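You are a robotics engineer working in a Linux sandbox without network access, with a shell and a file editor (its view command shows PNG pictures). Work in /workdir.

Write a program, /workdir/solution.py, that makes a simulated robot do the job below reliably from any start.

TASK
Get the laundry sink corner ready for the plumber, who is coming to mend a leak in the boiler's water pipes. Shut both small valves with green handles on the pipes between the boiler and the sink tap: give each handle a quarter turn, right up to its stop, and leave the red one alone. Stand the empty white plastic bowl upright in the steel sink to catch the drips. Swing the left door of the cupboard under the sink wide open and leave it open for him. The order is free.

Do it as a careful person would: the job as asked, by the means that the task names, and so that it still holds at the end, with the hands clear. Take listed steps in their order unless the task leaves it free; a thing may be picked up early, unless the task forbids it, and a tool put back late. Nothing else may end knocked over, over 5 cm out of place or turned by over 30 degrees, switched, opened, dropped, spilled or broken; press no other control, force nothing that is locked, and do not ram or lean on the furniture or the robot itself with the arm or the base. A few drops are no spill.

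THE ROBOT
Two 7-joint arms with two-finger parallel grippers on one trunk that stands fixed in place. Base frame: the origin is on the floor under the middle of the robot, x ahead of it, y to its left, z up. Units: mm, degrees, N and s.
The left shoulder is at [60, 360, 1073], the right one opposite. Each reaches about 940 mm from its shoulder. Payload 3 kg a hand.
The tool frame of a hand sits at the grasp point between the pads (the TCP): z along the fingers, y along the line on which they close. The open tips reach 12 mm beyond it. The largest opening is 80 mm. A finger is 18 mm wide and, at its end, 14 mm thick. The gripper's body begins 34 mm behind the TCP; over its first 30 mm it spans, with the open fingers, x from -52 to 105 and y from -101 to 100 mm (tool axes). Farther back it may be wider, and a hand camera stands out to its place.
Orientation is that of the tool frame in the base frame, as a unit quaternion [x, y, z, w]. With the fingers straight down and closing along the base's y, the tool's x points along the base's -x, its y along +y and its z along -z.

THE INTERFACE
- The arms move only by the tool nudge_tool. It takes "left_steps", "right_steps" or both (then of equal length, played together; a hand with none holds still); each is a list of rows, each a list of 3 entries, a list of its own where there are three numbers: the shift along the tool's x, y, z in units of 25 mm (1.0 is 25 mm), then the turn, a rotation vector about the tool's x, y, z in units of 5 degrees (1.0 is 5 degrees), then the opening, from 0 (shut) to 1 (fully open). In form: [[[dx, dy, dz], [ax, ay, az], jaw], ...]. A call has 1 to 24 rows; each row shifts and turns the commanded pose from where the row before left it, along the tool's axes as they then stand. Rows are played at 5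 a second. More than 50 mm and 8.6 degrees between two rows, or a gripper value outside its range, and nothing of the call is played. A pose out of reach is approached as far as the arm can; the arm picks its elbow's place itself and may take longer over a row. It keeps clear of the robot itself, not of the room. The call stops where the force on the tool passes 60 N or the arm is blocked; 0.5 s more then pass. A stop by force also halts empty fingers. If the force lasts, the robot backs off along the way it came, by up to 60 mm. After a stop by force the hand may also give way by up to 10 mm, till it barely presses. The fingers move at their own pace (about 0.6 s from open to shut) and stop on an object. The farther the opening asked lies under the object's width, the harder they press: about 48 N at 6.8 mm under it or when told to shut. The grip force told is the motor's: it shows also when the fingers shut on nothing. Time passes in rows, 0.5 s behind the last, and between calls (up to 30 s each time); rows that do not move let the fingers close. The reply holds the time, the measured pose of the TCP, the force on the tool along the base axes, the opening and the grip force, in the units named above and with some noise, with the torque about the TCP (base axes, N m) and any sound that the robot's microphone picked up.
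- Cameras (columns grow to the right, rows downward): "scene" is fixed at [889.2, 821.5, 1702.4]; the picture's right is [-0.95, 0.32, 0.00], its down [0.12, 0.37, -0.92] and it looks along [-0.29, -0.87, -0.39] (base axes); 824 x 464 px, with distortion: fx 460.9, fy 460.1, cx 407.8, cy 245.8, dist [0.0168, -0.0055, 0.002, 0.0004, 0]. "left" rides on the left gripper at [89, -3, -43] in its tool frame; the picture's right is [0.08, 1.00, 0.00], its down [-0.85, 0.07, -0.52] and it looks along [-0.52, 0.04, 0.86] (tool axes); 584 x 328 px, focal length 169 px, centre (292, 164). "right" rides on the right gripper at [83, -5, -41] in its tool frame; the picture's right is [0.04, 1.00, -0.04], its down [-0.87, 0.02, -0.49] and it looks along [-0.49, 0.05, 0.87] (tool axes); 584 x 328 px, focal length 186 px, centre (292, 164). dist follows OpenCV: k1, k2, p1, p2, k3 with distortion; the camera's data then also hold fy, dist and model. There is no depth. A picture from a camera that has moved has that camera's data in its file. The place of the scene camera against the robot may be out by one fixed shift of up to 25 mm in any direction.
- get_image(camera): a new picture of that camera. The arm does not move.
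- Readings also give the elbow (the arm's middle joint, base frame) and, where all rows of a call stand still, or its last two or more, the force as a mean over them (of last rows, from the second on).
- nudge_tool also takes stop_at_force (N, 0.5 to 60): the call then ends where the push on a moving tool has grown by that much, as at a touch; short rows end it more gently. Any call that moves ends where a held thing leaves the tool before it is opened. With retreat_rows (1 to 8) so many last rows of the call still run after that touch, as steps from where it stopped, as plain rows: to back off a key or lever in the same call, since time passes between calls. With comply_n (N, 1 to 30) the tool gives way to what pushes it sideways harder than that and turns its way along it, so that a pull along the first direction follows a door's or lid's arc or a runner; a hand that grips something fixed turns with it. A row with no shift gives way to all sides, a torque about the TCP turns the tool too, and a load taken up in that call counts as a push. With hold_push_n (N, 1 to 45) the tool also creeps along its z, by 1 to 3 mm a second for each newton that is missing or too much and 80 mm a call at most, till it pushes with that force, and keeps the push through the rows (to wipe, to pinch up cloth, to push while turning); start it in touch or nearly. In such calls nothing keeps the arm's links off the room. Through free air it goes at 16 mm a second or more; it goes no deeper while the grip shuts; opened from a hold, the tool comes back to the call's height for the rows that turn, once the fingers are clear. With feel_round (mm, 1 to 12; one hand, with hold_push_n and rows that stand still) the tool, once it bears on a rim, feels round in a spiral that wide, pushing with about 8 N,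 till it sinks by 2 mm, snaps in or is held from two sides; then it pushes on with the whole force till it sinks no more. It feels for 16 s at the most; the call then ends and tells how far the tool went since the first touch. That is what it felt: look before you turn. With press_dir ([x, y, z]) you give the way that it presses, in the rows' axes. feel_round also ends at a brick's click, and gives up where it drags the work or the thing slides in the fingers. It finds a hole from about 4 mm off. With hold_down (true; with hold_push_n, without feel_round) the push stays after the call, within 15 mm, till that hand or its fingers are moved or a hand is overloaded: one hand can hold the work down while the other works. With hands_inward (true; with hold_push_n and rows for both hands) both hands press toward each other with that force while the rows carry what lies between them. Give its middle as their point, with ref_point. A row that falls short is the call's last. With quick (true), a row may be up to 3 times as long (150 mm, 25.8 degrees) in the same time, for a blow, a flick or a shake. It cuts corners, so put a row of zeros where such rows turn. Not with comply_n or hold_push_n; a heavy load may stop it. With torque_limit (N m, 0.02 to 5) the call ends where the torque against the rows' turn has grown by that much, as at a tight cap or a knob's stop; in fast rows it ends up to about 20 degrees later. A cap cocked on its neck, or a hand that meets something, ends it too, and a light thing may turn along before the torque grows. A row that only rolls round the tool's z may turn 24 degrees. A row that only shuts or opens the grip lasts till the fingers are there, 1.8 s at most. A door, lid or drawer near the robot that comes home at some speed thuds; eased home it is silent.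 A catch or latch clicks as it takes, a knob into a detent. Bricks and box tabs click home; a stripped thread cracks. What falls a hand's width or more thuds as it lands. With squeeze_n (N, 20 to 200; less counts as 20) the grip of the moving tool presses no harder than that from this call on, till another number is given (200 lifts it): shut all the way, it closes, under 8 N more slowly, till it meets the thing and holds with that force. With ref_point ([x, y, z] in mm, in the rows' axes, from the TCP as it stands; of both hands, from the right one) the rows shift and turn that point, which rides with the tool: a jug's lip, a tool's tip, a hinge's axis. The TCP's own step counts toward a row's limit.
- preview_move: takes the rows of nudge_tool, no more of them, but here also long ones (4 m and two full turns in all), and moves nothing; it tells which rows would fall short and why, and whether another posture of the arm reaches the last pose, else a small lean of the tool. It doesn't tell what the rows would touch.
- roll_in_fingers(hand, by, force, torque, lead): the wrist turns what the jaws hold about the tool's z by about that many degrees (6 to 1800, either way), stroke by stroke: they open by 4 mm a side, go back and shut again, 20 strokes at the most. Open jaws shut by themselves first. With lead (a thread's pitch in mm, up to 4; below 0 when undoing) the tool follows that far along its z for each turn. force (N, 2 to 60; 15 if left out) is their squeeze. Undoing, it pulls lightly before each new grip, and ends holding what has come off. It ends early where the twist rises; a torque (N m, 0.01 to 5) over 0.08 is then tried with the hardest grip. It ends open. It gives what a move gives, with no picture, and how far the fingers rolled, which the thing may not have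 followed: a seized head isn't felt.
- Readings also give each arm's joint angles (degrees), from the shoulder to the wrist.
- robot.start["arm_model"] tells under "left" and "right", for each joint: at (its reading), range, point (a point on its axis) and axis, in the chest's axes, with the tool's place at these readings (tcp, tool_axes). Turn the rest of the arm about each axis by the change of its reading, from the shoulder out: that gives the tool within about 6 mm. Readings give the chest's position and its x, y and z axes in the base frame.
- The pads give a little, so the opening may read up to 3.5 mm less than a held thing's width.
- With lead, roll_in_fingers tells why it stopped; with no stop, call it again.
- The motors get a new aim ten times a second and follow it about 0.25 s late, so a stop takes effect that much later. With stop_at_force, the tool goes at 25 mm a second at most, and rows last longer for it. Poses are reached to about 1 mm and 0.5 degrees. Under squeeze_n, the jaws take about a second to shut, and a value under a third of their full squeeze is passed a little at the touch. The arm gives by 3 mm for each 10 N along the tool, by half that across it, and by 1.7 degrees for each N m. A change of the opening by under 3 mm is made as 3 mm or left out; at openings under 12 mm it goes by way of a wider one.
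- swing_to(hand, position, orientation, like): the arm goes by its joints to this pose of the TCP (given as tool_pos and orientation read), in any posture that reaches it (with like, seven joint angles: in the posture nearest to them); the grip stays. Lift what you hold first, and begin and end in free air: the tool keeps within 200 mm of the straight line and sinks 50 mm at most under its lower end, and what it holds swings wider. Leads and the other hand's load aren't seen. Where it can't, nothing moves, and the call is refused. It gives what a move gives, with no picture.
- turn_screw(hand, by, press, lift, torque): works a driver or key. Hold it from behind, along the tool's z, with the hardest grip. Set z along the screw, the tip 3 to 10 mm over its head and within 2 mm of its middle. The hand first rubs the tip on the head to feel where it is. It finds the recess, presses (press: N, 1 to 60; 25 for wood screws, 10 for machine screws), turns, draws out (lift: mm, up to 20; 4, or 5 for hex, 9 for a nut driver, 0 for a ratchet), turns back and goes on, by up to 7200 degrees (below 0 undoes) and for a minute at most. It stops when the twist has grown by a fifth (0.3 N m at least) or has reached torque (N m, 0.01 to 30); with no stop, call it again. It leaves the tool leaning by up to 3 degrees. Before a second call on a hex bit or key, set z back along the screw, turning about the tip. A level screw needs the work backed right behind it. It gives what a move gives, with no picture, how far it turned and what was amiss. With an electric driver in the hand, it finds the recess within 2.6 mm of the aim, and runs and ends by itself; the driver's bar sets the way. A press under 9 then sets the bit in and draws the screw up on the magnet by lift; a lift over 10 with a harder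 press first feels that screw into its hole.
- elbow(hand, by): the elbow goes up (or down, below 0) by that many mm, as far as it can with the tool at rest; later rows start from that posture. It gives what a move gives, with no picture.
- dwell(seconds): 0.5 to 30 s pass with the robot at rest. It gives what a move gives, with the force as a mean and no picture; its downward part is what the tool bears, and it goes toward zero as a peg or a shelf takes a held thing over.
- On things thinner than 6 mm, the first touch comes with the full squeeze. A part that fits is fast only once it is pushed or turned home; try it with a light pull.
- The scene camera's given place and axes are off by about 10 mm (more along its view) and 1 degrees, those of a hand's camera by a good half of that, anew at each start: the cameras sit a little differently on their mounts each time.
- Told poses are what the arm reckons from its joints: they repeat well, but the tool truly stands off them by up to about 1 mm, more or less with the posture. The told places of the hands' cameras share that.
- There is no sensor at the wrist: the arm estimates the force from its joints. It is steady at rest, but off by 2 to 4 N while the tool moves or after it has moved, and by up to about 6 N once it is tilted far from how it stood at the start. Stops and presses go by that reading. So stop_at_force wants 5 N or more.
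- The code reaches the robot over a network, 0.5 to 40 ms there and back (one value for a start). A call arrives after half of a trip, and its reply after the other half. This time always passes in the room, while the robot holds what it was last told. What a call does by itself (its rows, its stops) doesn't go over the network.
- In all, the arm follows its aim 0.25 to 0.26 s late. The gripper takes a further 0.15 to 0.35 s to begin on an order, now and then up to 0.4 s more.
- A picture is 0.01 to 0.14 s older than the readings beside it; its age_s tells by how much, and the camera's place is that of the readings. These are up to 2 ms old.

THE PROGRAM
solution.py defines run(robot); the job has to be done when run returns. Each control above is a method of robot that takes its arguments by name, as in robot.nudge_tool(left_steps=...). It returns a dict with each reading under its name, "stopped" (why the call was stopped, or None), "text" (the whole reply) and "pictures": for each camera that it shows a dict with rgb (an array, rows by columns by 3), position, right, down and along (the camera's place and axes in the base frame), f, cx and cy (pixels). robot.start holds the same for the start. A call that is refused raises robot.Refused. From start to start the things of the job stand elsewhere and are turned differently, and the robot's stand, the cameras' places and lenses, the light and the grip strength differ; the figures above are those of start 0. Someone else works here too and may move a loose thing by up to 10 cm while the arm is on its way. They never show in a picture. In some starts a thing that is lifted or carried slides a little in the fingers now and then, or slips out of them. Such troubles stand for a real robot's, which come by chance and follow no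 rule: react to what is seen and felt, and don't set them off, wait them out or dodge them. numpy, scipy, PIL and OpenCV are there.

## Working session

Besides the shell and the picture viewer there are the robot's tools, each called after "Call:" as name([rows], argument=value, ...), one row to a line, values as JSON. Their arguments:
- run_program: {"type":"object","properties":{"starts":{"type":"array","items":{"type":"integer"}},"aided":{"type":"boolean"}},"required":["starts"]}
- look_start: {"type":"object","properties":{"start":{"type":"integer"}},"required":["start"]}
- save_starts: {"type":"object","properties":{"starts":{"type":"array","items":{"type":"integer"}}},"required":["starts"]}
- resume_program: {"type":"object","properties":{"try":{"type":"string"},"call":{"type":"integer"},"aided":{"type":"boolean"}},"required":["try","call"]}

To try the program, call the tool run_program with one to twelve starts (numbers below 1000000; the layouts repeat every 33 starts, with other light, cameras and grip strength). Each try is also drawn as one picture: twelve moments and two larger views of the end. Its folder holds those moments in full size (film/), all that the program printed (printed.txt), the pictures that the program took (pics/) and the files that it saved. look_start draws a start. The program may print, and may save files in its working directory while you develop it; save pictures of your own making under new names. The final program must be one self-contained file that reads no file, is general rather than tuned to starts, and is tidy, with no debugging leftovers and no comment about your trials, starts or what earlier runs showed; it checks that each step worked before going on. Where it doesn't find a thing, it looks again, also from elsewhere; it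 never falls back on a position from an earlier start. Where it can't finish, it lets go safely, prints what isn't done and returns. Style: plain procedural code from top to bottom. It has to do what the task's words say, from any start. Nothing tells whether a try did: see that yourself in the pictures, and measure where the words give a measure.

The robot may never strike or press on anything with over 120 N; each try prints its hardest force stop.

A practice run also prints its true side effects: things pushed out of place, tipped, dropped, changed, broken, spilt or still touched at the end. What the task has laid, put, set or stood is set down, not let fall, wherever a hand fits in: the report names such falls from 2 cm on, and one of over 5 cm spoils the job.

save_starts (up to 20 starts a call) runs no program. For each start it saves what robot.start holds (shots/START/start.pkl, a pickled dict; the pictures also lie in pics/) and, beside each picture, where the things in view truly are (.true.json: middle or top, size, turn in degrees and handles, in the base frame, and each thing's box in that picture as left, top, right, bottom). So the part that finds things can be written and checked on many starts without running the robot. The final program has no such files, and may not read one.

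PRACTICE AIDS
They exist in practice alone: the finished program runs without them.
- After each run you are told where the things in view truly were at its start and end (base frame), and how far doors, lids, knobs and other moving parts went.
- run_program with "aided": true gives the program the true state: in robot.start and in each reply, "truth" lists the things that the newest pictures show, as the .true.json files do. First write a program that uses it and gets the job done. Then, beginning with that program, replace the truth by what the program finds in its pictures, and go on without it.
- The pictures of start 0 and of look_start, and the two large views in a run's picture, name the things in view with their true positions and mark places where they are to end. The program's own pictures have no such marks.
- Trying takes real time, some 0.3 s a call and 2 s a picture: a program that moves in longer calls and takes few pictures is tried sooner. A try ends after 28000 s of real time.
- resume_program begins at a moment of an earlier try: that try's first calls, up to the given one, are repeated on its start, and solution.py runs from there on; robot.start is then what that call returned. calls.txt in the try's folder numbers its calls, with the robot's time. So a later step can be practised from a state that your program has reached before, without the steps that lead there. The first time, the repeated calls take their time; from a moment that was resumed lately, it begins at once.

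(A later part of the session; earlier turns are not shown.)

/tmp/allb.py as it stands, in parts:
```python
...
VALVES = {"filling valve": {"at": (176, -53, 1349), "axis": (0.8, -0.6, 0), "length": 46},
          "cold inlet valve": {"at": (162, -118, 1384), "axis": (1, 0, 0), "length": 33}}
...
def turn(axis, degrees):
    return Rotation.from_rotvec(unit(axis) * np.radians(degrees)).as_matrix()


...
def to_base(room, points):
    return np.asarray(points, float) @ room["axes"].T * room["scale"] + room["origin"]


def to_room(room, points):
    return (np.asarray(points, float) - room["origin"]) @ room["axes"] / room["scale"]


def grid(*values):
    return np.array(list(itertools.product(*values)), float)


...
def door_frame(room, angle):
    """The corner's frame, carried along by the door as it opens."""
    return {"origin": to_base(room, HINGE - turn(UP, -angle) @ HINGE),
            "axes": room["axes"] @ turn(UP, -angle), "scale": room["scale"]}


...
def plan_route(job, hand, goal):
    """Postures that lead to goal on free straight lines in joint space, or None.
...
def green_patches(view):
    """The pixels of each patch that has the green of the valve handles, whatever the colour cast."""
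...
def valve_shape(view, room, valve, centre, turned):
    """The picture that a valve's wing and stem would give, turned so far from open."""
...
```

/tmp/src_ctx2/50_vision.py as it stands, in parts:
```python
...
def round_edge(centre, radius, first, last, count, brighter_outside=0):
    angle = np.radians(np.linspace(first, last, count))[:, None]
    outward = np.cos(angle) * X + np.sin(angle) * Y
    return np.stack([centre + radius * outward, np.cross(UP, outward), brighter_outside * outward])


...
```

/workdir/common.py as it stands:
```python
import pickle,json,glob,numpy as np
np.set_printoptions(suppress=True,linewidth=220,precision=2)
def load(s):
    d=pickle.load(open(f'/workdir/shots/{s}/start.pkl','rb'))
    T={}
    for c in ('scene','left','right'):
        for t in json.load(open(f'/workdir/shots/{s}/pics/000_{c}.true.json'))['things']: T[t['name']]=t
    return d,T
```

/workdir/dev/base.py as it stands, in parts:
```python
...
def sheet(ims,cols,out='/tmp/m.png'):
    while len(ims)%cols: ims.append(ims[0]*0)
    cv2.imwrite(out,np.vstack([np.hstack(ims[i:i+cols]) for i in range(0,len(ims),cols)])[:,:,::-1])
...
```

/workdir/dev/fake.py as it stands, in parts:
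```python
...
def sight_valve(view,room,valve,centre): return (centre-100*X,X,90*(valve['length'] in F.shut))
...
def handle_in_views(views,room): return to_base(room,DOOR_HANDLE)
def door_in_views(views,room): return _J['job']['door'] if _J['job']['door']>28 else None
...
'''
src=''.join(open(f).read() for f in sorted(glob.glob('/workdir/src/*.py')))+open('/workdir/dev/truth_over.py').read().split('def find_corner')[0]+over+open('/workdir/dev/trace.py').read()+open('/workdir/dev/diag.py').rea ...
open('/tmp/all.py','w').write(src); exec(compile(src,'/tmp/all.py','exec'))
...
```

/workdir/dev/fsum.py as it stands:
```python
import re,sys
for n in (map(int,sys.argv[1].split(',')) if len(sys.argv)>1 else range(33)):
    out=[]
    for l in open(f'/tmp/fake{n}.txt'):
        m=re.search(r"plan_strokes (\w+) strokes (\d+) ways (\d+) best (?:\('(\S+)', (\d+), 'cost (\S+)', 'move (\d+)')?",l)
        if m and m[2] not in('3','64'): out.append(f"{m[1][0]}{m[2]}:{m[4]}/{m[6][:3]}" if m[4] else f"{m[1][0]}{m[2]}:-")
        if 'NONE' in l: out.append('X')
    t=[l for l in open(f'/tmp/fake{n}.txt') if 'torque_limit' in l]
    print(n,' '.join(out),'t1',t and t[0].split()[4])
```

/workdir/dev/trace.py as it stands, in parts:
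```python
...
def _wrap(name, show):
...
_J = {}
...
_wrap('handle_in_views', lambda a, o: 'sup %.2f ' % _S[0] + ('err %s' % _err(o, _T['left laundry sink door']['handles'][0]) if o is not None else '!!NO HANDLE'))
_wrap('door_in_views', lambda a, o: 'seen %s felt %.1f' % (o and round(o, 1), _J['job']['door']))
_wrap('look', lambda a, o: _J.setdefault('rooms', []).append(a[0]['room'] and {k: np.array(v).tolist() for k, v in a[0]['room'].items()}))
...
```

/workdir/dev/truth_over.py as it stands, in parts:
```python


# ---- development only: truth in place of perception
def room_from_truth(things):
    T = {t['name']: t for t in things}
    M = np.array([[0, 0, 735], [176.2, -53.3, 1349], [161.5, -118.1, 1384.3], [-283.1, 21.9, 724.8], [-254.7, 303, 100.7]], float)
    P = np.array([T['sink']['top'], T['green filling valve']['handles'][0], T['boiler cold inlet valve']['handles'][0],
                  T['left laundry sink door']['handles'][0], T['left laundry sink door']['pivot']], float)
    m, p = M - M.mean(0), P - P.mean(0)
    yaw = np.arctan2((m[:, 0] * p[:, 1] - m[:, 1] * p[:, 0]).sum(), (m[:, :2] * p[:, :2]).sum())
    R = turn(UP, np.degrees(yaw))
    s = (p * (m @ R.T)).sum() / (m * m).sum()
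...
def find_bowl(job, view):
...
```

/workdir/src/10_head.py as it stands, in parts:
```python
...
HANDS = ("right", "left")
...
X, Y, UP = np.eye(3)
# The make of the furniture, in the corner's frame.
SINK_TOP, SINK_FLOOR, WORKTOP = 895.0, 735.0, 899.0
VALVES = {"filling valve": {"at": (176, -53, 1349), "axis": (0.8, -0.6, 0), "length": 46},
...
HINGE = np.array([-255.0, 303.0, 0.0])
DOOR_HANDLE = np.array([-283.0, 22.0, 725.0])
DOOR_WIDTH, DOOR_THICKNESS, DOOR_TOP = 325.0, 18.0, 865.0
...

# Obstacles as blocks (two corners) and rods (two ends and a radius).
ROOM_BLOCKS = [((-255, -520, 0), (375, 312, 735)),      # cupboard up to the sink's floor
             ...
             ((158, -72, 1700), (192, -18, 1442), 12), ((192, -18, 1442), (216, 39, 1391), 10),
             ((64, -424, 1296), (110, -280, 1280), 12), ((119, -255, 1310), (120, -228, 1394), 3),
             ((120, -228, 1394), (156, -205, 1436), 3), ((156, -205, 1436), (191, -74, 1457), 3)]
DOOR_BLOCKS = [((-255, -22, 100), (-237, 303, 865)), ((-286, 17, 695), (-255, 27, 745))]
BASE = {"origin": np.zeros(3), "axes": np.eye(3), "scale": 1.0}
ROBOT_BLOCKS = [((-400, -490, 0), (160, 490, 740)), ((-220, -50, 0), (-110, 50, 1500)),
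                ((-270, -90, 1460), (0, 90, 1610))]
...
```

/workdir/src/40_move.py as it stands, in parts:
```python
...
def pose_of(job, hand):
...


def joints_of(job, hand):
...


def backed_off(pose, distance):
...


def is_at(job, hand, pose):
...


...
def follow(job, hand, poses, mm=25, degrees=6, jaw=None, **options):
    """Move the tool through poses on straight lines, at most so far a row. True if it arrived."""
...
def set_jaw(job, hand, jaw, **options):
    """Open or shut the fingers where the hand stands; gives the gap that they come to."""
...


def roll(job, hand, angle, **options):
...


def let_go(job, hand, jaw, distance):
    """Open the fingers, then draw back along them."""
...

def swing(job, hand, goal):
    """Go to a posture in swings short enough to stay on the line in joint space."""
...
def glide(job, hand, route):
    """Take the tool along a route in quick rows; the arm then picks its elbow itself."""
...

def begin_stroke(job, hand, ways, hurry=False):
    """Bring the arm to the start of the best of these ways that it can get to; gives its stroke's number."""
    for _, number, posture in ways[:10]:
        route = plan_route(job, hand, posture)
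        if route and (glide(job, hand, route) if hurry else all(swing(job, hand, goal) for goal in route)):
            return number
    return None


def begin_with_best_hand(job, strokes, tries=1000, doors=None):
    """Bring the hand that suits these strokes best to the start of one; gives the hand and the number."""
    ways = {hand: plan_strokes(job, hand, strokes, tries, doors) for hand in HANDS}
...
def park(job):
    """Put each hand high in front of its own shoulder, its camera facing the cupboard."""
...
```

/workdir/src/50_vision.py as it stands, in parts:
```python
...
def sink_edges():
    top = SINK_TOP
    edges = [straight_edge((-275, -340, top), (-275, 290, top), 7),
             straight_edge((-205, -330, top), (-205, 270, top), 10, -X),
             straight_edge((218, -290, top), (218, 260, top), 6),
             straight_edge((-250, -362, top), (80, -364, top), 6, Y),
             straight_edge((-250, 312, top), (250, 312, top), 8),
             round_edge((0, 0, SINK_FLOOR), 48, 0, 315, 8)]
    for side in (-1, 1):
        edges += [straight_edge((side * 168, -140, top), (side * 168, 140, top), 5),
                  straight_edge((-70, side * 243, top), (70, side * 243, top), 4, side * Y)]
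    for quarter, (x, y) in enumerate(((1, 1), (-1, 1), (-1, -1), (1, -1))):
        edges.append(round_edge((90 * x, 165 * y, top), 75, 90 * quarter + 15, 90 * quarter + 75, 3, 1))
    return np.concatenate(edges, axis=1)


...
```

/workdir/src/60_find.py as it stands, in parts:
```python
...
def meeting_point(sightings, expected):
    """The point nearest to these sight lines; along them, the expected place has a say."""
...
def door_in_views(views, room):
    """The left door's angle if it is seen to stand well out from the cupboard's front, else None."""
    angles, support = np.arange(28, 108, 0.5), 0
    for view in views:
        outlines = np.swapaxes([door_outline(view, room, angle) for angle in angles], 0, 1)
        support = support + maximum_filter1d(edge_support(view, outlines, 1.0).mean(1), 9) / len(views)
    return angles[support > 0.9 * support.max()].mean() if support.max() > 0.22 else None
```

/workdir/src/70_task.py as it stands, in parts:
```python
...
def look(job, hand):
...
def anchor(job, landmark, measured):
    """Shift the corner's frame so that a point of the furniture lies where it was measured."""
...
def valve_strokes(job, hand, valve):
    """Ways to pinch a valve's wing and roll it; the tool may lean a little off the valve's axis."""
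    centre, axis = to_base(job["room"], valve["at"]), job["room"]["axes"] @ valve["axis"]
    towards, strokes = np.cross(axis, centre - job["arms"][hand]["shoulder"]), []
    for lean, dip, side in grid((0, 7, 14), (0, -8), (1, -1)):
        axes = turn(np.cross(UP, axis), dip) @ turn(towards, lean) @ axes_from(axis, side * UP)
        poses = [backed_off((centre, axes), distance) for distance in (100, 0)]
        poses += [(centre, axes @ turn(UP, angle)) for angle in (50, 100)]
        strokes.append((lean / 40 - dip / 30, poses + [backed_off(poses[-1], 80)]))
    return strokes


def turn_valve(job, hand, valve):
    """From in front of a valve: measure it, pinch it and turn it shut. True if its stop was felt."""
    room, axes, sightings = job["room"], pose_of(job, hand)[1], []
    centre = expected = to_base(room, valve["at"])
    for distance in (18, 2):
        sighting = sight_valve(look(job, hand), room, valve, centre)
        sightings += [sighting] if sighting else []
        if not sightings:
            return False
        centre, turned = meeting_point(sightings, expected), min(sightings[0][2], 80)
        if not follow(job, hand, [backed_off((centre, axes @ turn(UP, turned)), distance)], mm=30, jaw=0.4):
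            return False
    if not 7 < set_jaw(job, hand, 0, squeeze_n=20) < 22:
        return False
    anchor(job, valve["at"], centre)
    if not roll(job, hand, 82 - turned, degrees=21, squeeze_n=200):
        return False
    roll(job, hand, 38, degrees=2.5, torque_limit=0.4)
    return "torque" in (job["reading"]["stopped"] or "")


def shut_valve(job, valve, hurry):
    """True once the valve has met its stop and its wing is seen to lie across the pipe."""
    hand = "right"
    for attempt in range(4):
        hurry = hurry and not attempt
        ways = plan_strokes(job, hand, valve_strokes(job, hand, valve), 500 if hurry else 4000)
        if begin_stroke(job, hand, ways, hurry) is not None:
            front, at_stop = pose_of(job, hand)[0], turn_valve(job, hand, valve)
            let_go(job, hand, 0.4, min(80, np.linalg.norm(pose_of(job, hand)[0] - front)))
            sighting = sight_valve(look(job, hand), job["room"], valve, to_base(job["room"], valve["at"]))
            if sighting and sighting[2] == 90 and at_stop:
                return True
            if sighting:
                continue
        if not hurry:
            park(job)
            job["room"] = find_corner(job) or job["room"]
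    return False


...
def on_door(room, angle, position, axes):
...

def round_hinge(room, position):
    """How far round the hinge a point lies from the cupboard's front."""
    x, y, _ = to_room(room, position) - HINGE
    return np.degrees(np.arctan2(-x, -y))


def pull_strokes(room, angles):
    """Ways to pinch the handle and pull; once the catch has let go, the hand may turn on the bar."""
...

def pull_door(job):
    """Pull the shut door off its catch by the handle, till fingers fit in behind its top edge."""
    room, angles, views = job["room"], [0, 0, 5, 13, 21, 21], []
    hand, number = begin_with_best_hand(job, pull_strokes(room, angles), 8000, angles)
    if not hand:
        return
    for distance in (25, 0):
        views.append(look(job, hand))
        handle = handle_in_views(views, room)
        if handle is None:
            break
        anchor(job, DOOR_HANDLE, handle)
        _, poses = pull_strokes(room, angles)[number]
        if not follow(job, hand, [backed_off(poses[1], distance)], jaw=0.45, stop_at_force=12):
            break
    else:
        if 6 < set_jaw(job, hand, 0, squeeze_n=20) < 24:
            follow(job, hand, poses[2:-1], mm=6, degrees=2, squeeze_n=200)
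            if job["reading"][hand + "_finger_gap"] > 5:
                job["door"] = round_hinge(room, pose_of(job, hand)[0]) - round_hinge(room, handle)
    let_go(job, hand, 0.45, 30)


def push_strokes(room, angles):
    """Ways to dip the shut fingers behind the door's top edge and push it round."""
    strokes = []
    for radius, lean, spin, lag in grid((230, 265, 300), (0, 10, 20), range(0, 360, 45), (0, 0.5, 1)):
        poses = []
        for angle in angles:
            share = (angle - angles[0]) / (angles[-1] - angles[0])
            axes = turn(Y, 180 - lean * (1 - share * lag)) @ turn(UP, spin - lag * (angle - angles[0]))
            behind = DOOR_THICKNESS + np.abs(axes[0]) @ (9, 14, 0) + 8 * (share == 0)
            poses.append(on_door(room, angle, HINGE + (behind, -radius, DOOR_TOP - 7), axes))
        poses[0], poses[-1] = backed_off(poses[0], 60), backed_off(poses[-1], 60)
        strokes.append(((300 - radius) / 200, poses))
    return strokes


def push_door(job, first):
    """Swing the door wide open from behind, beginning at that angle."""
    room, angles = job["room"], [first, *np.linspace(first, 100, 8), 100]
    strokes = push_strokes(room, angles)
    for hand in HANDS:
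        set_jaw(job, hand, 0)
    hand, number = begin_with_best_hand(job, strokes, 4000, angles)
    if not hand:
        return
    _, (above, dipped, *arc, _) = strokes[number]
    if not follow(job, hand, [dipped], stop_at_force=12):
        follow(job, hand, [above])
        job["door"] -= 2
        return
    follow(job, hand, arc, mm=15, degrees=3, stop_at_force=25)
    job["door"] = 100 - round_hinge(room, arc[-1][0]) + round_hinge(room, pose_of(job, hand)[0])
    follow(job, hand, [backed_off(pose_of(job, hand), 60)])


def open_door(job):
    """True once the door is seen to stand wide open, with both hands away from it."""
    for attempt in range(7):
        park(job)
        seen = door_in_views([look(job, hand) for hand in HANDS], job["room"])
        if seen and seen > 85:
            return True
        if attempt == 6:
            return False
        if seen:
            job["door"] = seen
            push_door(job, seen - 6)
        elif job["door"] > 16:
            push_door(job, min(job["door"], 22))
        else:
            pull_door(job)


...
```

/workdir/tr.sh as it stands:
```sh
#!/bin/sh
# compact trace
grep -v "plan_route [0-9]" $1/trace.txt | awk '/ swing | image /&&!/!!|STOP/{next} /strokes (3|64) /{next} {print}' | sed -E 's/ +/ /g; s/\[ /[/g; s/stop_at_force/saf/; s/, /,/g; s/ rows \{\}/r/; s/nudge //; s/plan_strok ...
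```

```bash
cd /workdir && cat > dev/ed.py <<'EOF'
def sub(f,a,b):
    f='/workdir/src/'+f; s=open(f).read(); assert s.count(a)==1,(f,s.count(a),a[:60]); open(f,'w').write(s.replace(a,b))
def setfn(f,name,text):
    import re
    f='/workdir/src/'+f; s=open(f).read(); a=s.index('def '+name+'('); m=re.search(r'\n\n\n(?=\S)|\n*\Z',s[a:]); open(f,'w').write(s[:a]+text.strip('\n')+s[a+m.start():])
EOF
python3 - <<'EOF'
exec(open('/workdir/dev/ed.py').read())
sub('10_head.py','''((119, -255, 1310), (120, -228, 1394), 3),
             ((120, -228, 1394), (156, -205, 1436), 3), ((156, -205, 1436), (191, -74, 1457), 3)]''','''((119, -255, 1310), (120, -228, 1394), -5),
             ((120, -228, 1394), (156, -205, 1436), -5), ((156, -205, 1436), (191, -74, 1457), -5)]''')
sub('10_head.py','# Obstacles as blocks (two corners) and rods (two ends and a radius).','# Obstacles as blocks (two corners) and rods (two ends and a radius; below 0 for the cord, which gives).')
sub('10_head.py','SINK_TOP, SINK_FLOOR, WORKTOP = 895.0, 735.0, 899.0','SINK_TOP, SINK_FLOOR, DRAIN, WORKTOP = 895.0, 739.0, 735.0, 899.0')
sub('50_vision.py','round_edge((0, 0, SINK_FLOOR), 48','round_edge((0, 0, DRAIN), 48')
sub('10_head.py','ROBOT_BLOCKS = [((-400, -490, 0), (160, 490, 740))','STAND_FRONT = 160.0\nROBOT_BLOCKS = [((-400, -490, 0), (STAND_FRONT, 490, 740))')
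setfn('40_move.py','begin_stroke','''
def begin_stroke(job, hand, ways, hurry=False):
    """Bring the arm to the start of the best of these ways that it can get to; gives its stroke's number."""
    for _, number, posture in ways[:10]:
        routes = list(itertools.takewhile(bool, (plan_route(job, hand, posture) for _ in range(4))))
        if routes:
            route = min(routes, key=lambda r: np.linalg.norm(np.diff([joints_of(job, hand)] + r, axis=0), axis=1).sum())
            if glide(job, hand, route) if hurry else all(swing(job, hand, goal) for goal in route):
                return number
    return None
''')
setfn('70_task.py','turn_valve','''
def turn_valve(job, hand, valve):
    """From in front of a valve: measure it, pinch it and turn it shut. True if its stop was felt."""
    room, axes, sightings = job["room"], pose_of(job, hand)[1], []
    centre = expected = to_base(room, valve["at"])
    for distance, care in ((22, {}), (6, {"stop_at_force": 8})):
        sighting = sight_valve(look(job, hand), room, valve, centre)
        sightings += [sighting] if sighting else []
        if not sightings:
            return False
        centre, turned = meeting_point(sightings, expected), min(sightings[0][2], 80)
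        pose = backed_off((centre, axes @ turn(UP, turned)), distance)
        follow(job, hand, [pose], mm=30, jaw=0.35, **care)
        if not is_at(job, hand, pose):
            return False
    if not 7 < set_jaw(job, hand, 0, squeeze_n=20) < 22:
        return False
    anchor(job, valve["at"], centre)
    if not roll(job, hand, 82 - turned, degrees=21, squeeze_n=200):
        return False
    roll(job, hand, 38, degrees=2.5, torque_limit=0.4)
    return "torque" in (job["reading"]["stopped"] or "")
''')
sub('70_task.py','let_go(job, hand, 0.4, min(80','let_go(job, hand, 0.35, min(80')
sub('70_task.py','''        poses = [backed_off((centre, axes), distance) for distance in (100, 0)]
        poses += [(centre, axes @ turn(UP, angle)) for angle in (50, 100)]
        strokes.append((lean / 40 - dip / 30, poses + [backed_off(poses[-1], 80)]))
''','''        poses = [backed_off((centre, axes @ turn(UP, angle)), distance)
                 for angle, distance in ((0, 100), (0, 6), (50, 6), (105, 6), (105, 86))]
        strokes.append((lean / 40 - dip / 30, poses))
''')
setfn('70_task.py','pull_door','''
def pull_door(job):
    """Pull the door off its catch by the handle, till fingers fit in behind its top edge."""
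    room, first, views = job["room"], job["door"], []
    angles = [first, first, *np.linspace(first + 5, 21, 3), 21]
    hand, number = begin_with_best_hand(job, pull_strokes(room, angles), 8000, angles)
    if not hand:
        return
    for distance in (25, 0):
        if first < 2:
            views.append(look(job, hand))
            handle = handle_in_views(views, room)
            if handle is None:
                break
            anchor(job, DOOR_HANDLE, handle)
        _, poses = pull_strokes(room, angles)[number]
        if not follow(job, hand, [backed_off(poses[1], distance)], jaw=0.45, stop_at_force=12):
            break
    else:
        if 6 < set_jaw(job, hand, 0, squeeze_n=20) < 24:
            follow(job, hand, poses[2:-1], mm=6, degrees=2, squeeze_n=200)
            if job["reading"][hand + "_finger_gap"] > 5:
                job["door"] = angles[-1] - short_of(job, hand, poses[-2])
    let_go(job, hand, 0.45, 30)
    park(job)
''')
setfn('70_task.py','round_hinge','''
def short_of(job, hand, pose):
    """By how many degrees round the hinge a hand has stayed short of a pose."""
    x, y, _ = (to_room(job["room"], (pose_of(job, hand)[0], pose[0])) - HINGE).T
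    return np.diff(np.degrees(np.arctan2(-x, -y)))[0]
''')
setfn('70_task.py','push_strokes','''
def push_strokes(room, angles):
    """Ways to dip the shut fingers beside the door's top edge and push it round through these angles."""
    strokes, side = [], np.sign(angles[-1] - angles[0])
    for radius, lean, spin, lag in grid((230, 265, 300), (0, 10, 20), range(0, 360, 45), (0, 0.5, 1)):
        poses = []
        for angle in angles:
            share = (angle - angles[0]) / (angles[-1] - angles[0])
            axes = turn(Y, 180 - lean * (1 - share * lag)) @ turn(UP, spin - lag * (angle - angles[0]))
            aside = DOOR_THICKNESS / 2 + np.abs(axes[0]) @ (9, 14, 0) + (radius - 150) / 9 * (share == 0)
            poses.append(on_door(room, angle, HINGE + (DOOR_THICKNESS / 2 + side * aside, -radius, DOOR_TOP - 7), axes))
        poses[0], poses[-1] = backed_off(poses[0], 60), backed_off(poses[-1], 60)
        strokes.append(((300 - radius) / 200 + lean * (side < 0), poses))
    return strokes
''')
setfn('70_task.py','push_door','''
def push_door(job, last):
    """Push the door round to that angle, or till it meets something. False if the fingers did not get to it."""
    angles = [job["door"], *np.linspace(job["door"], last, 8), last]
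    strokes = push_strokes(job["room"], angles)
    for hand in HANDS:
        set_jaw(job, hand, 0)
    hand, number = begin_with_best_hand(job, strokes, 4000, angles)
    if not hand:
        return False
    _, (above, beside, *arc, _) = strokes[number]
    dipped = follow(job, hand, [beside], stop_at_force=10)
    if dipped:
        follow(job, hand, arc, mm=15, degrees=3, stop_at_force=15)
        job["door"] = last - short_of(job, hand, arc[-1])
        above = backed_off(pose_of(job, hand), 60)
    follow(job, hand, [above])
    park(job)
    return dipped
''')
setfn('70_task.py','open_door','''
def see_door(job):
    return door_in_views([look(job, hand) for hand in HANDS], job["room"])


def open_door(job):
    """True once the door is seen wide open. Where it meets the robot's own stand, it is left just clear of that."""
    park(job)
    for _ in range(4):
        if job["door"] < 14:
            job["door"] = see_door(job) or job["door"]
        if job["door"] < 14:
            pull_door(job)
        if job["door"] < 14:
            continue
        if job["door"] < 95 and not push_door(job, 100):
            job["door"] = max(14, job["door"] - 2)
            continue
        free_edge = to_base(door_frame(job["room"], job["door"]), HINGE - DOOR_WIDTH * Y)
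        at_stand = job["door"] < 95 and free_edge[0] < STAND_FRONT + 15
        if at_stand:
            push_door(job, np.degrees(np.arcsin(np.sin(np.radians(job["door"])) - 2 / DOOR_WIDTH)))
        seen = see_door(job)
        if seen and seen > (65 if at_stand else 85):
            return True
        job["door"] = seen or job["door"]
    return False
''')
sub('60_find.py','np.arange(28, 108, 0.5)','np.arange(40, 108, 0.5)')
s=open('/workdir/dev/trace.py').read()
s=s.replace("_wrap('door_in_views', lambda a, o: 'seen %s felt %.1f' % (o and round(o, 1), _J['job']['door']))","_M = []; _wrap('maximum_filter1d', lambda a, o: _M.append(o))\n_wrap('door_in_views', lambda a, o: 'seen %s felt %.1f sup %.2f' % (o and round(o, 1), _J['job']['door'], _M and np.mean(_M[-2:], 0).max() or 0))")
open('/workdir/dev/trace.py','w').write(s)
EOF
python3 dev/fake.py 10,11,18,26,27,31 | grep -v ==; python3 dev/fsum.py 10,11,18,26,27,31; ./mk.sh dev/trace.py
cat > dev/rs.py <<'EOF'
import sys,re,glob
for d in sorted(glob.glob('/workdir/runs/%s_start*'%sys.argv[1]),key=lambda d:int(d.split('start')[-1])):
    L=open(d+'/trace.txt').read().split('\n'); o=[]
    for l in L:
        l=re.sub(r'\[ +','[',re.sub(' +',' ',l)); l=re.sub(r' cpu \S+','',l)
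        rnd=lambda s:re.sub(r'-?\d+\.\d*',lambda m:str(round(float(m[0]))),s).replace(' ',',')
        e=re.search(r'err (\[[^]]*\])',l); e=rnd(e[1]) if e else ''; s=re.search(r'sup 0?(\S+)',l); s=s[1] if s else ''
        if 'sink_in' in l: o.append('S'+s)
        elif 'meeting' in l: last=e
        elif 'torque_limit' in l: o.append('V'+last+'t'+l.split()[4]+('r'+re.search(r'STOP row (\d+)',l)[1] if 'STOP row' in l else '!nostop'))
        elif 'bowl_in' in l: o.append('B'+s+e+('!' if '!!' in l else ''))
        elif 'handle_in' in l: o.append('H'+s+e)
        elif 'door_in' in l: o.append('D'+l.split('seen ')[1].replace(' felt ','/').replace(' sup 0','').replace('None','-'))
        elif 'REFUSED' in l: o.append('ref')
        elif '!!' in l: o.append('!!'+l.split()[0]+l.split('!!')[1][:5])
    print(d.split('start')[-1],' '.join(o))
EOF
```

```text
10 r12:0.41/0.0 r12:0.69/0.0 r480:0.23/0.0 l480:- r160:0.95/0.4 l160:2.88/0.7 r216:1.20/0.3 l216:0.62/0.1 t1 10.0
11 r12:0.39/0.0 r12:0.63/0.0 r480:0.22/0.0 l480:- r160:1.02/0.4 l160:- r216:1.35/0.3 l216:- t1 9.9
18 r12:0.34/0.0 r12:0.49/0.0 r480:0.29/0.0 l480:- r160:1.34/0.8 l160:1.71/0.7 r216:1.11/0.3 l216:0.38/0.0 t1 9.3
26 r12:0.41/0.0 r12:0.77/0.0 r480:0.24/0.0 l480:- r160:1.46/0.9 l160:- r216:- l216:- r216:3.40/0.3 l216:- t1 11.3
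27 r12:0.25/0.0 r12:0.34/0.0 r480:0.27/0.0 l480:- r160:0.39/0.1 l160:0.52/0.1 r216:0.85/0.3 l216:0.29/0.0 t1 9.2
31 r12:0.31/0.0 r12:0.66/0.0 r480:0.35/0.0 l480:- r160:1.91/1.0 l160:2.25/0.9 r216:1.55/0.3 l216:0.43/0.0 t1 9.1
1021 solution.py
```

Call:
run_program(starts=[25,26,31,29], aided=true)

```text
start 25: the program ran to its end; ended at 178 s after 109 calls; force stops 0; side effects: none; picture: runs/016_start25/film.png
truly, at the start (base frame, mm): green filling valve middle [876.0, -210.0, 1327.0], turned to 90.0 degrees (shut 0.0, open 90.0); boiler cold inlet valve middle [861.0, -271.0, 1362.0], turned to 90.0 degrees (shut 0.0, open 90.0); white plastic bowl middle [523.0, 454.0, 919.0], turned 102.0 degrees; sink top [704.0, -149.0, 727.0], turned 178.0 degrees; left laundry sink door middle [469.0, -2.0, 480.0], turned to 0.0 degrees (shut 0.0, open 105.0)
truly, at the end (base frame, mm): green filling valve middle [876.0, -210.0, 1327.0], turned to -0.0 degrees (shut 0.0, open 90.0); boiler cold inlet valve middle [861.0, -271.0, 1362.0], turned to -0.0 degrees (shut 0.0, open 90.0); white plastic bowl middle [696.0, -143.0, 764.0], turned 103.0 degrees; sink top [704.0, -149.0, 727.0], turned 178.0 degrees; left laundry sink door middle [317.0, 103.0, 480.0], turned to 70.9 degrees (shut 0.0, open 105.0); laundry light switch middle [134.0, -630.0, 1236.0], turned to 10.0 degrees (shut 0.0, open 10.0); pantry light switch middle [134.0, -630.0, 1157.0], turned to 10.0 degrees (shut 0.0, open 10.0)
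truly, parts that move: green filling valve turns from 0 (shut) to 90 (open) degrees: 90 at the start, -0 to 90 on the way, -0 at the end; boiler cold inlet valve turns from 0 (shut) to 90 (open) degrees: 90 at the start, -0 to 90 on the way, -0 at the end; left laundry sink door turns from 0 (shut) to 105 (open) degrees: 0 at the start, 0 to 72.8 on the way, 70.9 at the end; heating flow valve turns from 0 (shut) to 90 (open) degrees: 90 at the start, 90 to 90 on the way, 90 at the end; swan neck spout turns from -40 (shut) to 40 (open) degrees: 0 at the start, 0 to 0 on the way, 0 at the end; wall soap dispenser lid turns from 0 (shut) to 70 (open) degrees: -0 at the start, -0 to -0 on the way, -0 at the end; hot tap turns from 0 (shut) to 80 (open) degrees: 0 at the start, 0 to 0 on the way, 0 at the end; soap dispenser button slides from 0 (shut) to 10 (open) mm: -0 at the start, -0 to -0 on the way, -0 at the end
89 nudge !!STOP stopped in row 20 (right hand): the force on the tool changed by as much as was asked; the commanded pose now lies on the row's li

start 26: the program ran to its end; ended at 227 s after 154 calls; force stops 0; side effects: none; picture: runs/016_start26/film.png
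truly, at the start (base frame, mm): green filling valve middle [840.0, -592.0, 1245.0], turned to 90.0 degrees (shut 0.0, open 90.0); boiler cold inlet valve middle [822.0, -649.0, 1278.0], turned to 90.0 degrees (shut 0.0, open 90.0); white plastic bowl middle [546.0, -39.0, 860.0], turned 49.0 degrees; sink top [680.0, -527.0, 679.0], turned 175.0 degrees; left laundry sink door middle [466.0, -378.0, 446.0], turned to 0.0 degrees (shut 0.0, open 105.0)
truly, at the end (base frame, mm): green filling valve middle [840.0, -592.0, 1245.0], turned to -0.0 degrees (shut 0.0, open 90.0); boiler cold inlet valve middle [822.0, -649.0, 1278.0], turned to 0.0 degrees (shut 0.0, open 90.0); white plastic bowl middle [684.0, -525.0, 713.0], turned 47.0 degrees; sink top [680.0, -527.0, 679.0], turned 175.0 degrees; left laundry sink door middle [324.0, -197.0, 446.0], turned to 99.5 degrees (shut 0.0, open 105.0)
truly, parts that move: green filling valve turns from 0 (shut) to 90 (open) degrees: 90 at the start, -0 to 90 on the way, -0 at the end; boiler cold inlet valve turns from 0 (shut) to 90 (open) degrees: 90 at the start, 0 to 90 on the way, 0 at the end; left laundry sink door turns from 0 (shut) to 105 (open) degrees: 0 at the start, 0 to 99.5 on the way, 99.5 at the end; heating flow valve turns from 0 (shut) to 90 (open) degrees: 90 at the start, 90 to 90 on the way, 90 at the end; swan neck spout turns from -40 (shut) to 40 (open) degrees: 0 at the start, 0 to 0 on the way, 0 at the end; wall soap dispenser lid turns from 0 (shut) to 70 (open) degrees: -0 at the start, -0 to -0 on the way, -0 at the end; hot tap turns from 0 (shut) to 80 (open) degrees: 0 at the start, 0 to 0 on the way, 0 at the end; soap dispenser button slides from 0 (shut) to 9 (open) mm: -0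 at the start, -0 to -0 on the way, -0 at the end
123 nudg !!STOP stopped in row 3 (right hand): the force on the tool changed by as much as was asked; the commanded pose now lies on the row's lin

start 31: the program ran to its end; ended at 315 s after 227 calls; force stops 1, the hardest at 60 N; side effects: none; picture: runs/016_start31/film.png
truly, at the start (base frame, mm): green filling valve middle [581.0, -636.0, 1253.0], turned to 90.0 degrees (shut 0.0, open 90.0); boiler cold inlet valve middle [533.0, -673.0, 1286.0], turned to 90.0 degrees (shut 0.0, open 90.0); white plastic bowl middle [723.0, -38.0, 865.0], turned -167.0 degrees; sink top [487.0, -490.0, 682.0], turned 140.0 degrees; left laundry sink door middle [397.0, -242.0, 448.0], turned to 0.0 degrees (shut 0.0, open 105.0); boiler control flap middle [470.0, -551.0, 1689.0], turned to 0.0 degrees (shut 0.0, open 150.0); boiler cord middle [356.0, -769.0, 1212.0]
truly, at the end (base frame, mm): green filling valve middle [581.0, -636.0, 1253.0], turned to -0.0 degrees (shut 0.0, open 90.0); boiler cold inlet valve middle [533.0, -673.0, 1286.0], turned to -0.0 degrees (shut 0.0, open 90.0); white plastic bowl middle [492.0, -487.0, 717.0], turned 170.0 degrees; sink top [487.0, -490.0, 682.0], turned 140.0 degrees; left laundry sink door middle [359.0, -202.0, 448.0], turned to 21.1 degrees (shut 0.0, open 105.0); boiler control flap middle [470.0, -551.0, 1689.0], turned to 0.0 degrees (shut 0.0, open 150.0); boiler cord middle [356.0, -769.0, 1211.0]; heating flow valve middle [654.0, -673.0, 1307.0], turned to 90.0 degrees (shut 0.0, open 90.0)
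truly, parts that move: green filling valve turns from 0 (shut) to 90 (open) degrees: 90 at the start, 0 to 90 on the way, -0 at the end; boiler cold inlet valve turns from 0 (shut) to 90 (open) degrees: 90 at the start, -0 to 90 on the way, -0 at the end; left laundry sink door turns from 0 (shut) to 105 (open) degrees: 0 at the start, 0 to 21.1 on the way, 21.1 at the end; boiler control flap turns from 0 (shut) to 150 (open) degrees: 0 at the start, 0 to 0 on the way, 0 at the end; heating flow valve turns from 0 (shut) to 90 (open) degrees: 90 at the start, 90 to 90 on the way, 90 at the end; swan neck spout turns from -40 (shut) to 40 (open) degrees: 0 at the start, 0 to 0 on the way, 0 at the end; wall soap dispenser lid turns from 0 (shut) to 70 (open) degrees: -0 at the start, -0 to -0 on the way, -0 at the end; hot tap turns from 0 (shut) to 80 (open) degrees: 0 at the start, 0 to 0 on the way, 0 at the end
Not done: the green filling valve is not shut.
Not done: the left cupboard door is not wide open.
  > sigh !!NOT SEEN cpu 0.01
  > sigh !!NOT SEEN cpu 0.01
  > sigh !!NOT SEEN cpu 0.01
  > sigh !!NOT SEEN cpu 0.01

start 29: the program ran to its end; ended at 164 s after 97 calls; force stops 0; side effects: none; picture: runs/016_start29/film.png
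truly, at the start (base frame, mm): green filling valve middle [900.0, -238.0, 1402.0], turned to 90.0 degrees (shut 0.0, open 90.0); boiler cold inlet valve middle [879.0, -301.0, 1438.0], turned to 90.0 degrees (shut 0.0, open 90.0); white plastic bowl middle [702.0, 450.0, 971.0], turned -25.0 degrees; sink top [724.0, -160.0, 768.0], turned 173.0 degrees; left laundry sink door middle [488.0, 13.0, 507.0], turned to 0.0 degrees (shut 0.0, open 105.0); boiler cord middle [774.0, -498.0, 1355.0]; relay power adapter middle [706.0, -649.0, 1255.0], turned 173.0 degrees; detergent cap middle [887.0, 484.0, 1212.0], turned -139.0 degrees; bleach cap middle [925.0, 283.0, 1325.0], turned -87.0 degrees; relay adapter cord middle [705.0, -651.0, 1124.0]; swan neck spout middle [935.0, -269.0, 1224.0], turned to 0.0 degrees (shut -40.0, open 40.0); rubber glove middle [917.0, -377.0, 1156.0], turned -97.0 degrees; bleach jug middle [925.0, 283.0, 1135.0], turned -87.0 degrees; detergent bottle middle [884.0, 482.0, 1077.0], turned -139.0 degrees; checked dish cloth middle [994.0, -284.0, 1238.0], its own corners [[1043.0, -277.0, 1156.0], [961.0, -267.0, 1157.0], [954.0, -292.0, 1194.0], [1033.0, -315.0, 1191.0]], 22% lying open
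truly, at the end (base frame, mm): green filling valve middle [900.0, -238.0, 1402.0], turned to 0.3 degrees (shut 0.0, open 90.0); boiler cold inlet valve middle [879.0, -301.0, 1438.0], turned to -0.0 degrees (shut 0.0, open 90.0); white plastic bowl middle [718.0, -155.0, 806.0], turned -24.0 degrees; sink top [724.0, -160.0, 768.0], turned 173.0 degrees; left laundry sink door middle [335.0, 222.0, 507.0], turned to 100.4 degrees (shut 0.0, open 105.0); laundry light switch middle [84.0, -621.0, 1306.0], turned to 10.0 degrees (shut 0.0, open 10.0); pantry light switch middle [84.0, -621.0, 1222.0], turned to 10.0 degrees (shut 0.0, open 10.0)
truly, parts that move: green filling valve turns from 0 (shut) to 90 (open) degrees: 90 at the start, 0.2 to 90 on the way, 0.3 at the end; boiler cold inlet valve turns from 0 (shut) to 90 (open) degrees: 90 at the start, -0 to 90 on the way, -0 at the end; left laundry sink door turns from 0 (shut) to 105 (open) degrees: 0 at the start, 0 to 100.4 on the way, 100.4 at the end; swan neck spout turns from -40 (shut) to 40 (open) degrees: 0 at the start, 0 to 0 on the way, 0 at the end; heating flow valve turns from 0 (shut) to 90 (open) degrees: 90 at the start, 90 to 90 on the way, 90 at the end; wall soap dispenser lid turns from 0 (shut) to 70 (open) degrees: -0 at the start, -0 to -0 on the way, -0 at the end; hot tap turns from 0 (shut) to 80 (open) degrees: 0 at the start, 0 to 0 on the way, 0 at the end; cold tap turns from 0 (shut) to 80 (open) degrees: 0 at the start, 0 to 0 on the way, 0 at the end
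79 swing !!POSTURE [0.3, -0.0, ([718, -155, 806], 4), 21.2]
```

```bash
cd /workdir && python3 dev/rs.py 016; sed -i 's/| cut -c1/| sed -E "s\/\\(\\[[^)]*\\),\/\/" | cut -c1/' tr.sh; ./tr.sh runs/016_start31 170 | grep -A100 'strokes 216' | grep -v 'gap 0.0 1r' | head -24; grep -B3 -A3 POSTURE runs/016_start29/trace.txt | cut -c1-150; ./tr.sh runs/016_start26 170 | grep -A100 'handle_in' | grep -v 'gap 0.0 1r' | head -22
```

```text
25 S.71 V[-2,3,2]t13.7r11 V[0,1,0,]t30.8r9 B.54[1,-4,-3] B.78[4,-4,-3] B.74[4,-4,-3] B.53[3,-2,-15] D-/0.0.09 H.69[2,1,-2] H.68[1,1,-1] !!89STOP  D69.8/70.9.72
26 S.68 V[-2,2,2,]t16.9r10 V[-2,0,-2]t41.8r5 V[1,0,0,]t63.0r9 B.78[-1,-2,-1] B.83[0,-3,-1] B.73[0,-3,-1] B.66[181,-472,-176] D-/0.0.09 H.69[8,-6,3] H.65[2,-1,0] !!123STOP  D100.2/99.9.68
29 S.72 V[-1,1,2]t11.6r9 V[0,0,2]t29.1r11 B.82[1,0,-1] B.82[2,-4,-1] B.68[4,-4,-1] B.70[-2,0,-13] D-/0.0.09 H.78[1,0,0] H.79[1,0,0,] !!79POSTU D100.2/99.9.66
31 S.71 V[0,0,3]t11.9r10 !!>NOT S !!>NOT S V[0,0,3]t31.3r11 !!>NOT S S.53 !!>NOT S V[3,-3,-1]t61.0r11 !!>NOT S S.54 !!>NOT S V[2,-2,1,]t85.3r11 !!>NOT S S.54 V[1,0,0]t110.8r11 B.56[8,5,0] B.79[1,2,0] B.75[2,0,0] B.74[117,-489,-171] D-/0.0.04 H.61[21,-12,2] H.56[6,-4,-8] !!143STOP  D-/0.0.05 H.59[19,-8,0] H.53[8,-4,-11] !!165STOP  D-/0.0.07 H.60[19,-9,1] H.52[6,-4,-13] !!208STOP  !!222STOP 
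 > right strokes 216 ways 85 best (1.43,59,cost 0.35,move 114,[-80,69,92,170,-94,87,-73]) cpu 0.44
 > left strokes 216 ways 776 best (0.39,195,cost 0.00,move 114,[84,36,-11,112,4,13,-33]) cpu 0.69
208 left t 285.3 q [81 44 -8 106 2 11 -32] F [-1 0 0] Tz 0.04 gap 9.9 3 rows {saf: 10} [-0.0,-0.0,21.1] !!STOP stopped in row 3 (left hand): the force on the tool passed 
209 left t 286.5 q [82 36 -9 112 1 13 -31] F [0 0 0] Tz 0.20 gap 0.0 3r [-0.0,-0.0,21.1] 
 > right strokes 216 ways 53 best (1.97,59,cost 0.35,move 94,[52,-12,-32,173,-64,29,-86]) cpu 0.43
 > left strokes 216 ways 674 best (0.39,202,cost 0.00,move 98,[32,48,43,104,-68,33,-77]) cpu 0.65
222 left t 306.9 q [38 55 38 97 -70 30 -77] F [-2 1 0] Tz -0.04 gap 0.0 3 rows {saf: 10} [-0.0,-0.0,21.1] !!STOP stopped in row 3 (left hand): the force on the tool chang
223 left t 308.1 q [34 47 41 104 -66 32 -77] F [-1 0 0] Tz 0.23 gap 0.0 3r [-0.0,-0.0,21.1] 
76 swing left t 116.2 q [ 72   2  20 156 -87  85  14] F [-3 -2 -2] Tz -0.05 gap 36.5 dq 3 [0.3, -0.0, ([718, -155, 806], 4), 21.2] 
77 swing left t 117.5 q [ 65 -18   8 140 -66  97   3] F [-3  0 -5] Tz -0.00 gap 36.5 dq 3 [0.3, -0.0, ([718, -155, 806], 4), 21.2] 
78 swing left t 119.6 q [ 58 -37  -6 125 -44 108 -10] F [-2  0 -3] Tz 0.08 gap 36.5 dq 4 [0.3, -0.0, ([718, -155, 806], 4), 21.2] 
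79 swing left t 121.1 q [ 30 -48 -17 110 -14 115 -38] F [ 0  0 -2] Tz 0.04 gap 36.5 dq 28 !!POSTURE [0.3, -0.0, ([718, -155, 806], 4), 21.2] 
  > plan_route 1 cpu 0.00
  > plan_route 1 cpu 0.00
  > plan_route 1 cpu 0.00
 > handle_in_views sup 0.69 err [8.1 -5.5 3.4]
99 right t 139.5 q [61 64 -37 147 -129 44 -172] F [0 -1 -2] Tz 0.33 gap 35.6 2 rows {saf: 12} [-0.0,0.0,0.0] 
 > handle_in_views sup 0.65 err [2.4 -1.4 -0.1]
101 right t 141.0 q [58 67 -37 143 -130 44 -171] F [1 -1 -2] Tz 0.21 gap 35.6 1 rows {saf: 12} [-0.0,0.0,0.0] 
102 right t 143.0 q [58 67 -37 143 -130 44 -170] F [0 -1 -1] Tz 1.01 gap 22.0 1 rows {squeeze_n: 20} [-0.0,0.0,-0.0] 
103 right t 147.1 q [63 59 -33 152 -120 36 -176] F [6 5 0] Tz 0.86 gap 12.8 18 rows {squeeze_n: 200} [-0.0,0.0,22.6] 
104 right t 148.6 q [63 59 -33 152 -120 36 -176] F [0 0 -1] Tz 0.23 gap 36.2 1r [-0.0,0.0,22.7] 
105 right t 149.5 q [68 55 -33 156 -114 35 -182] F [1 -3 0] Tz 0.46 gap 36.2 2r [-0.0,0.0,22.7] 
 > right strokes 216 ways 1 best (2.37,32,cost 0.35,move 143,[30,15,-48,141,-151,-21,-107]) cpu 0.57
 > left strokes 216 ways 0 best []
123 right t 175.6 q [11 20 -31 142 -138 -14 -123] F [-7 0 2] Tz 0.20 gap 0.0 3 rows {saf: 10} [-0.0,0.0,22.7] !!STOP stopped in row 3 (right hand): the force on the tool 
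124 right t 176.5 q [31 16 -50 141 -148 -21 -110] F [0 -1 0] Tz 0.09 gap 0.0 2r [-0.0,0.0,22.7] 
 > right strokes 216 ways 2 best (2.46,107,cost 0.17,move 148,[11,14,-33,139,-159,-20,-61]) cpu 0.51
 > left strokes 216 ways 0 best []
141 right t 200.5 q [-5 23 -19 137 -149 -14 -73] F [-3 -1 0] Tz -0.05 gap 0.0 3 rows {saf: 10} [-0.0,0.0,22.7] 
142 right t 212.9 q [59 12 -42 165 -136 -9 -47] F [0 0 0] Tz -0.13 gap 0.0 24 rows {saf: 15} [-0.0,0.0,84.9] 
143 right t 215.9 q [70 16 -40 160 -130 -13 -40] F [-2 0 0] Tz 0.18 gap 0.0 5 rows {saf: 15} [-0.0,0.0,99.5] 
144 right t 217.0 q [115 11 -80 157 -152 -24 -12] F [0 0 2] Tz -0.03 gap 0.0 3r [-0.0,0.0,99.5] 
 > door_in_views seen 100.2 felt 99.9 sup 0.68
```

```bash
cd /workdir && cat > /tmp/t.py <<'EOF'
exec(open('/workdir/dev/base.py').read())
V=views('016_start31'); K=list(V)[1:7]; ims=[]
for k in K[:4]:
    v=V[k]; im=v['rgb'].copy(); valve=VALVES['filling valve']
    m=np.zeros(im.shape[:2],np.uint8)
    for p in green_patches(v): m[p[:,1],p[:,0]]=1
    sh=valve_shape(v,v['true'],valve,to_base(v['true'],valve['at']),90-v['T']['green filling valve']['now'])
    c=np.argwhere(sh).mean(0).astype(int); sl=np.s_[c[0]-60:c[0]+60,c[1]-70:c[1]+70]; big=cv2.resize(im[sl],None,fx=3,fy=3,interpolation=cv2.INTER_CUBIC)
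    for mm,col in ((m,(255,0,255)),(sh,(255,0,0))): cv2.drawContours(big,cv2.findContours(cv2.resize(mm[sl],None,fx=3,fy=3,interpolation=0),cv2.RETR_LIST,1)[0],-1,col,1)
    ims.append(big); print(k,sight_valve(v,v['room'],valve,to_base(v['room'],valve['at'])) is not None)
sheet(ims,4)
EOF
python3 /tmp/t.py
```

```text
3 True
5 True
12 False
18 True
```

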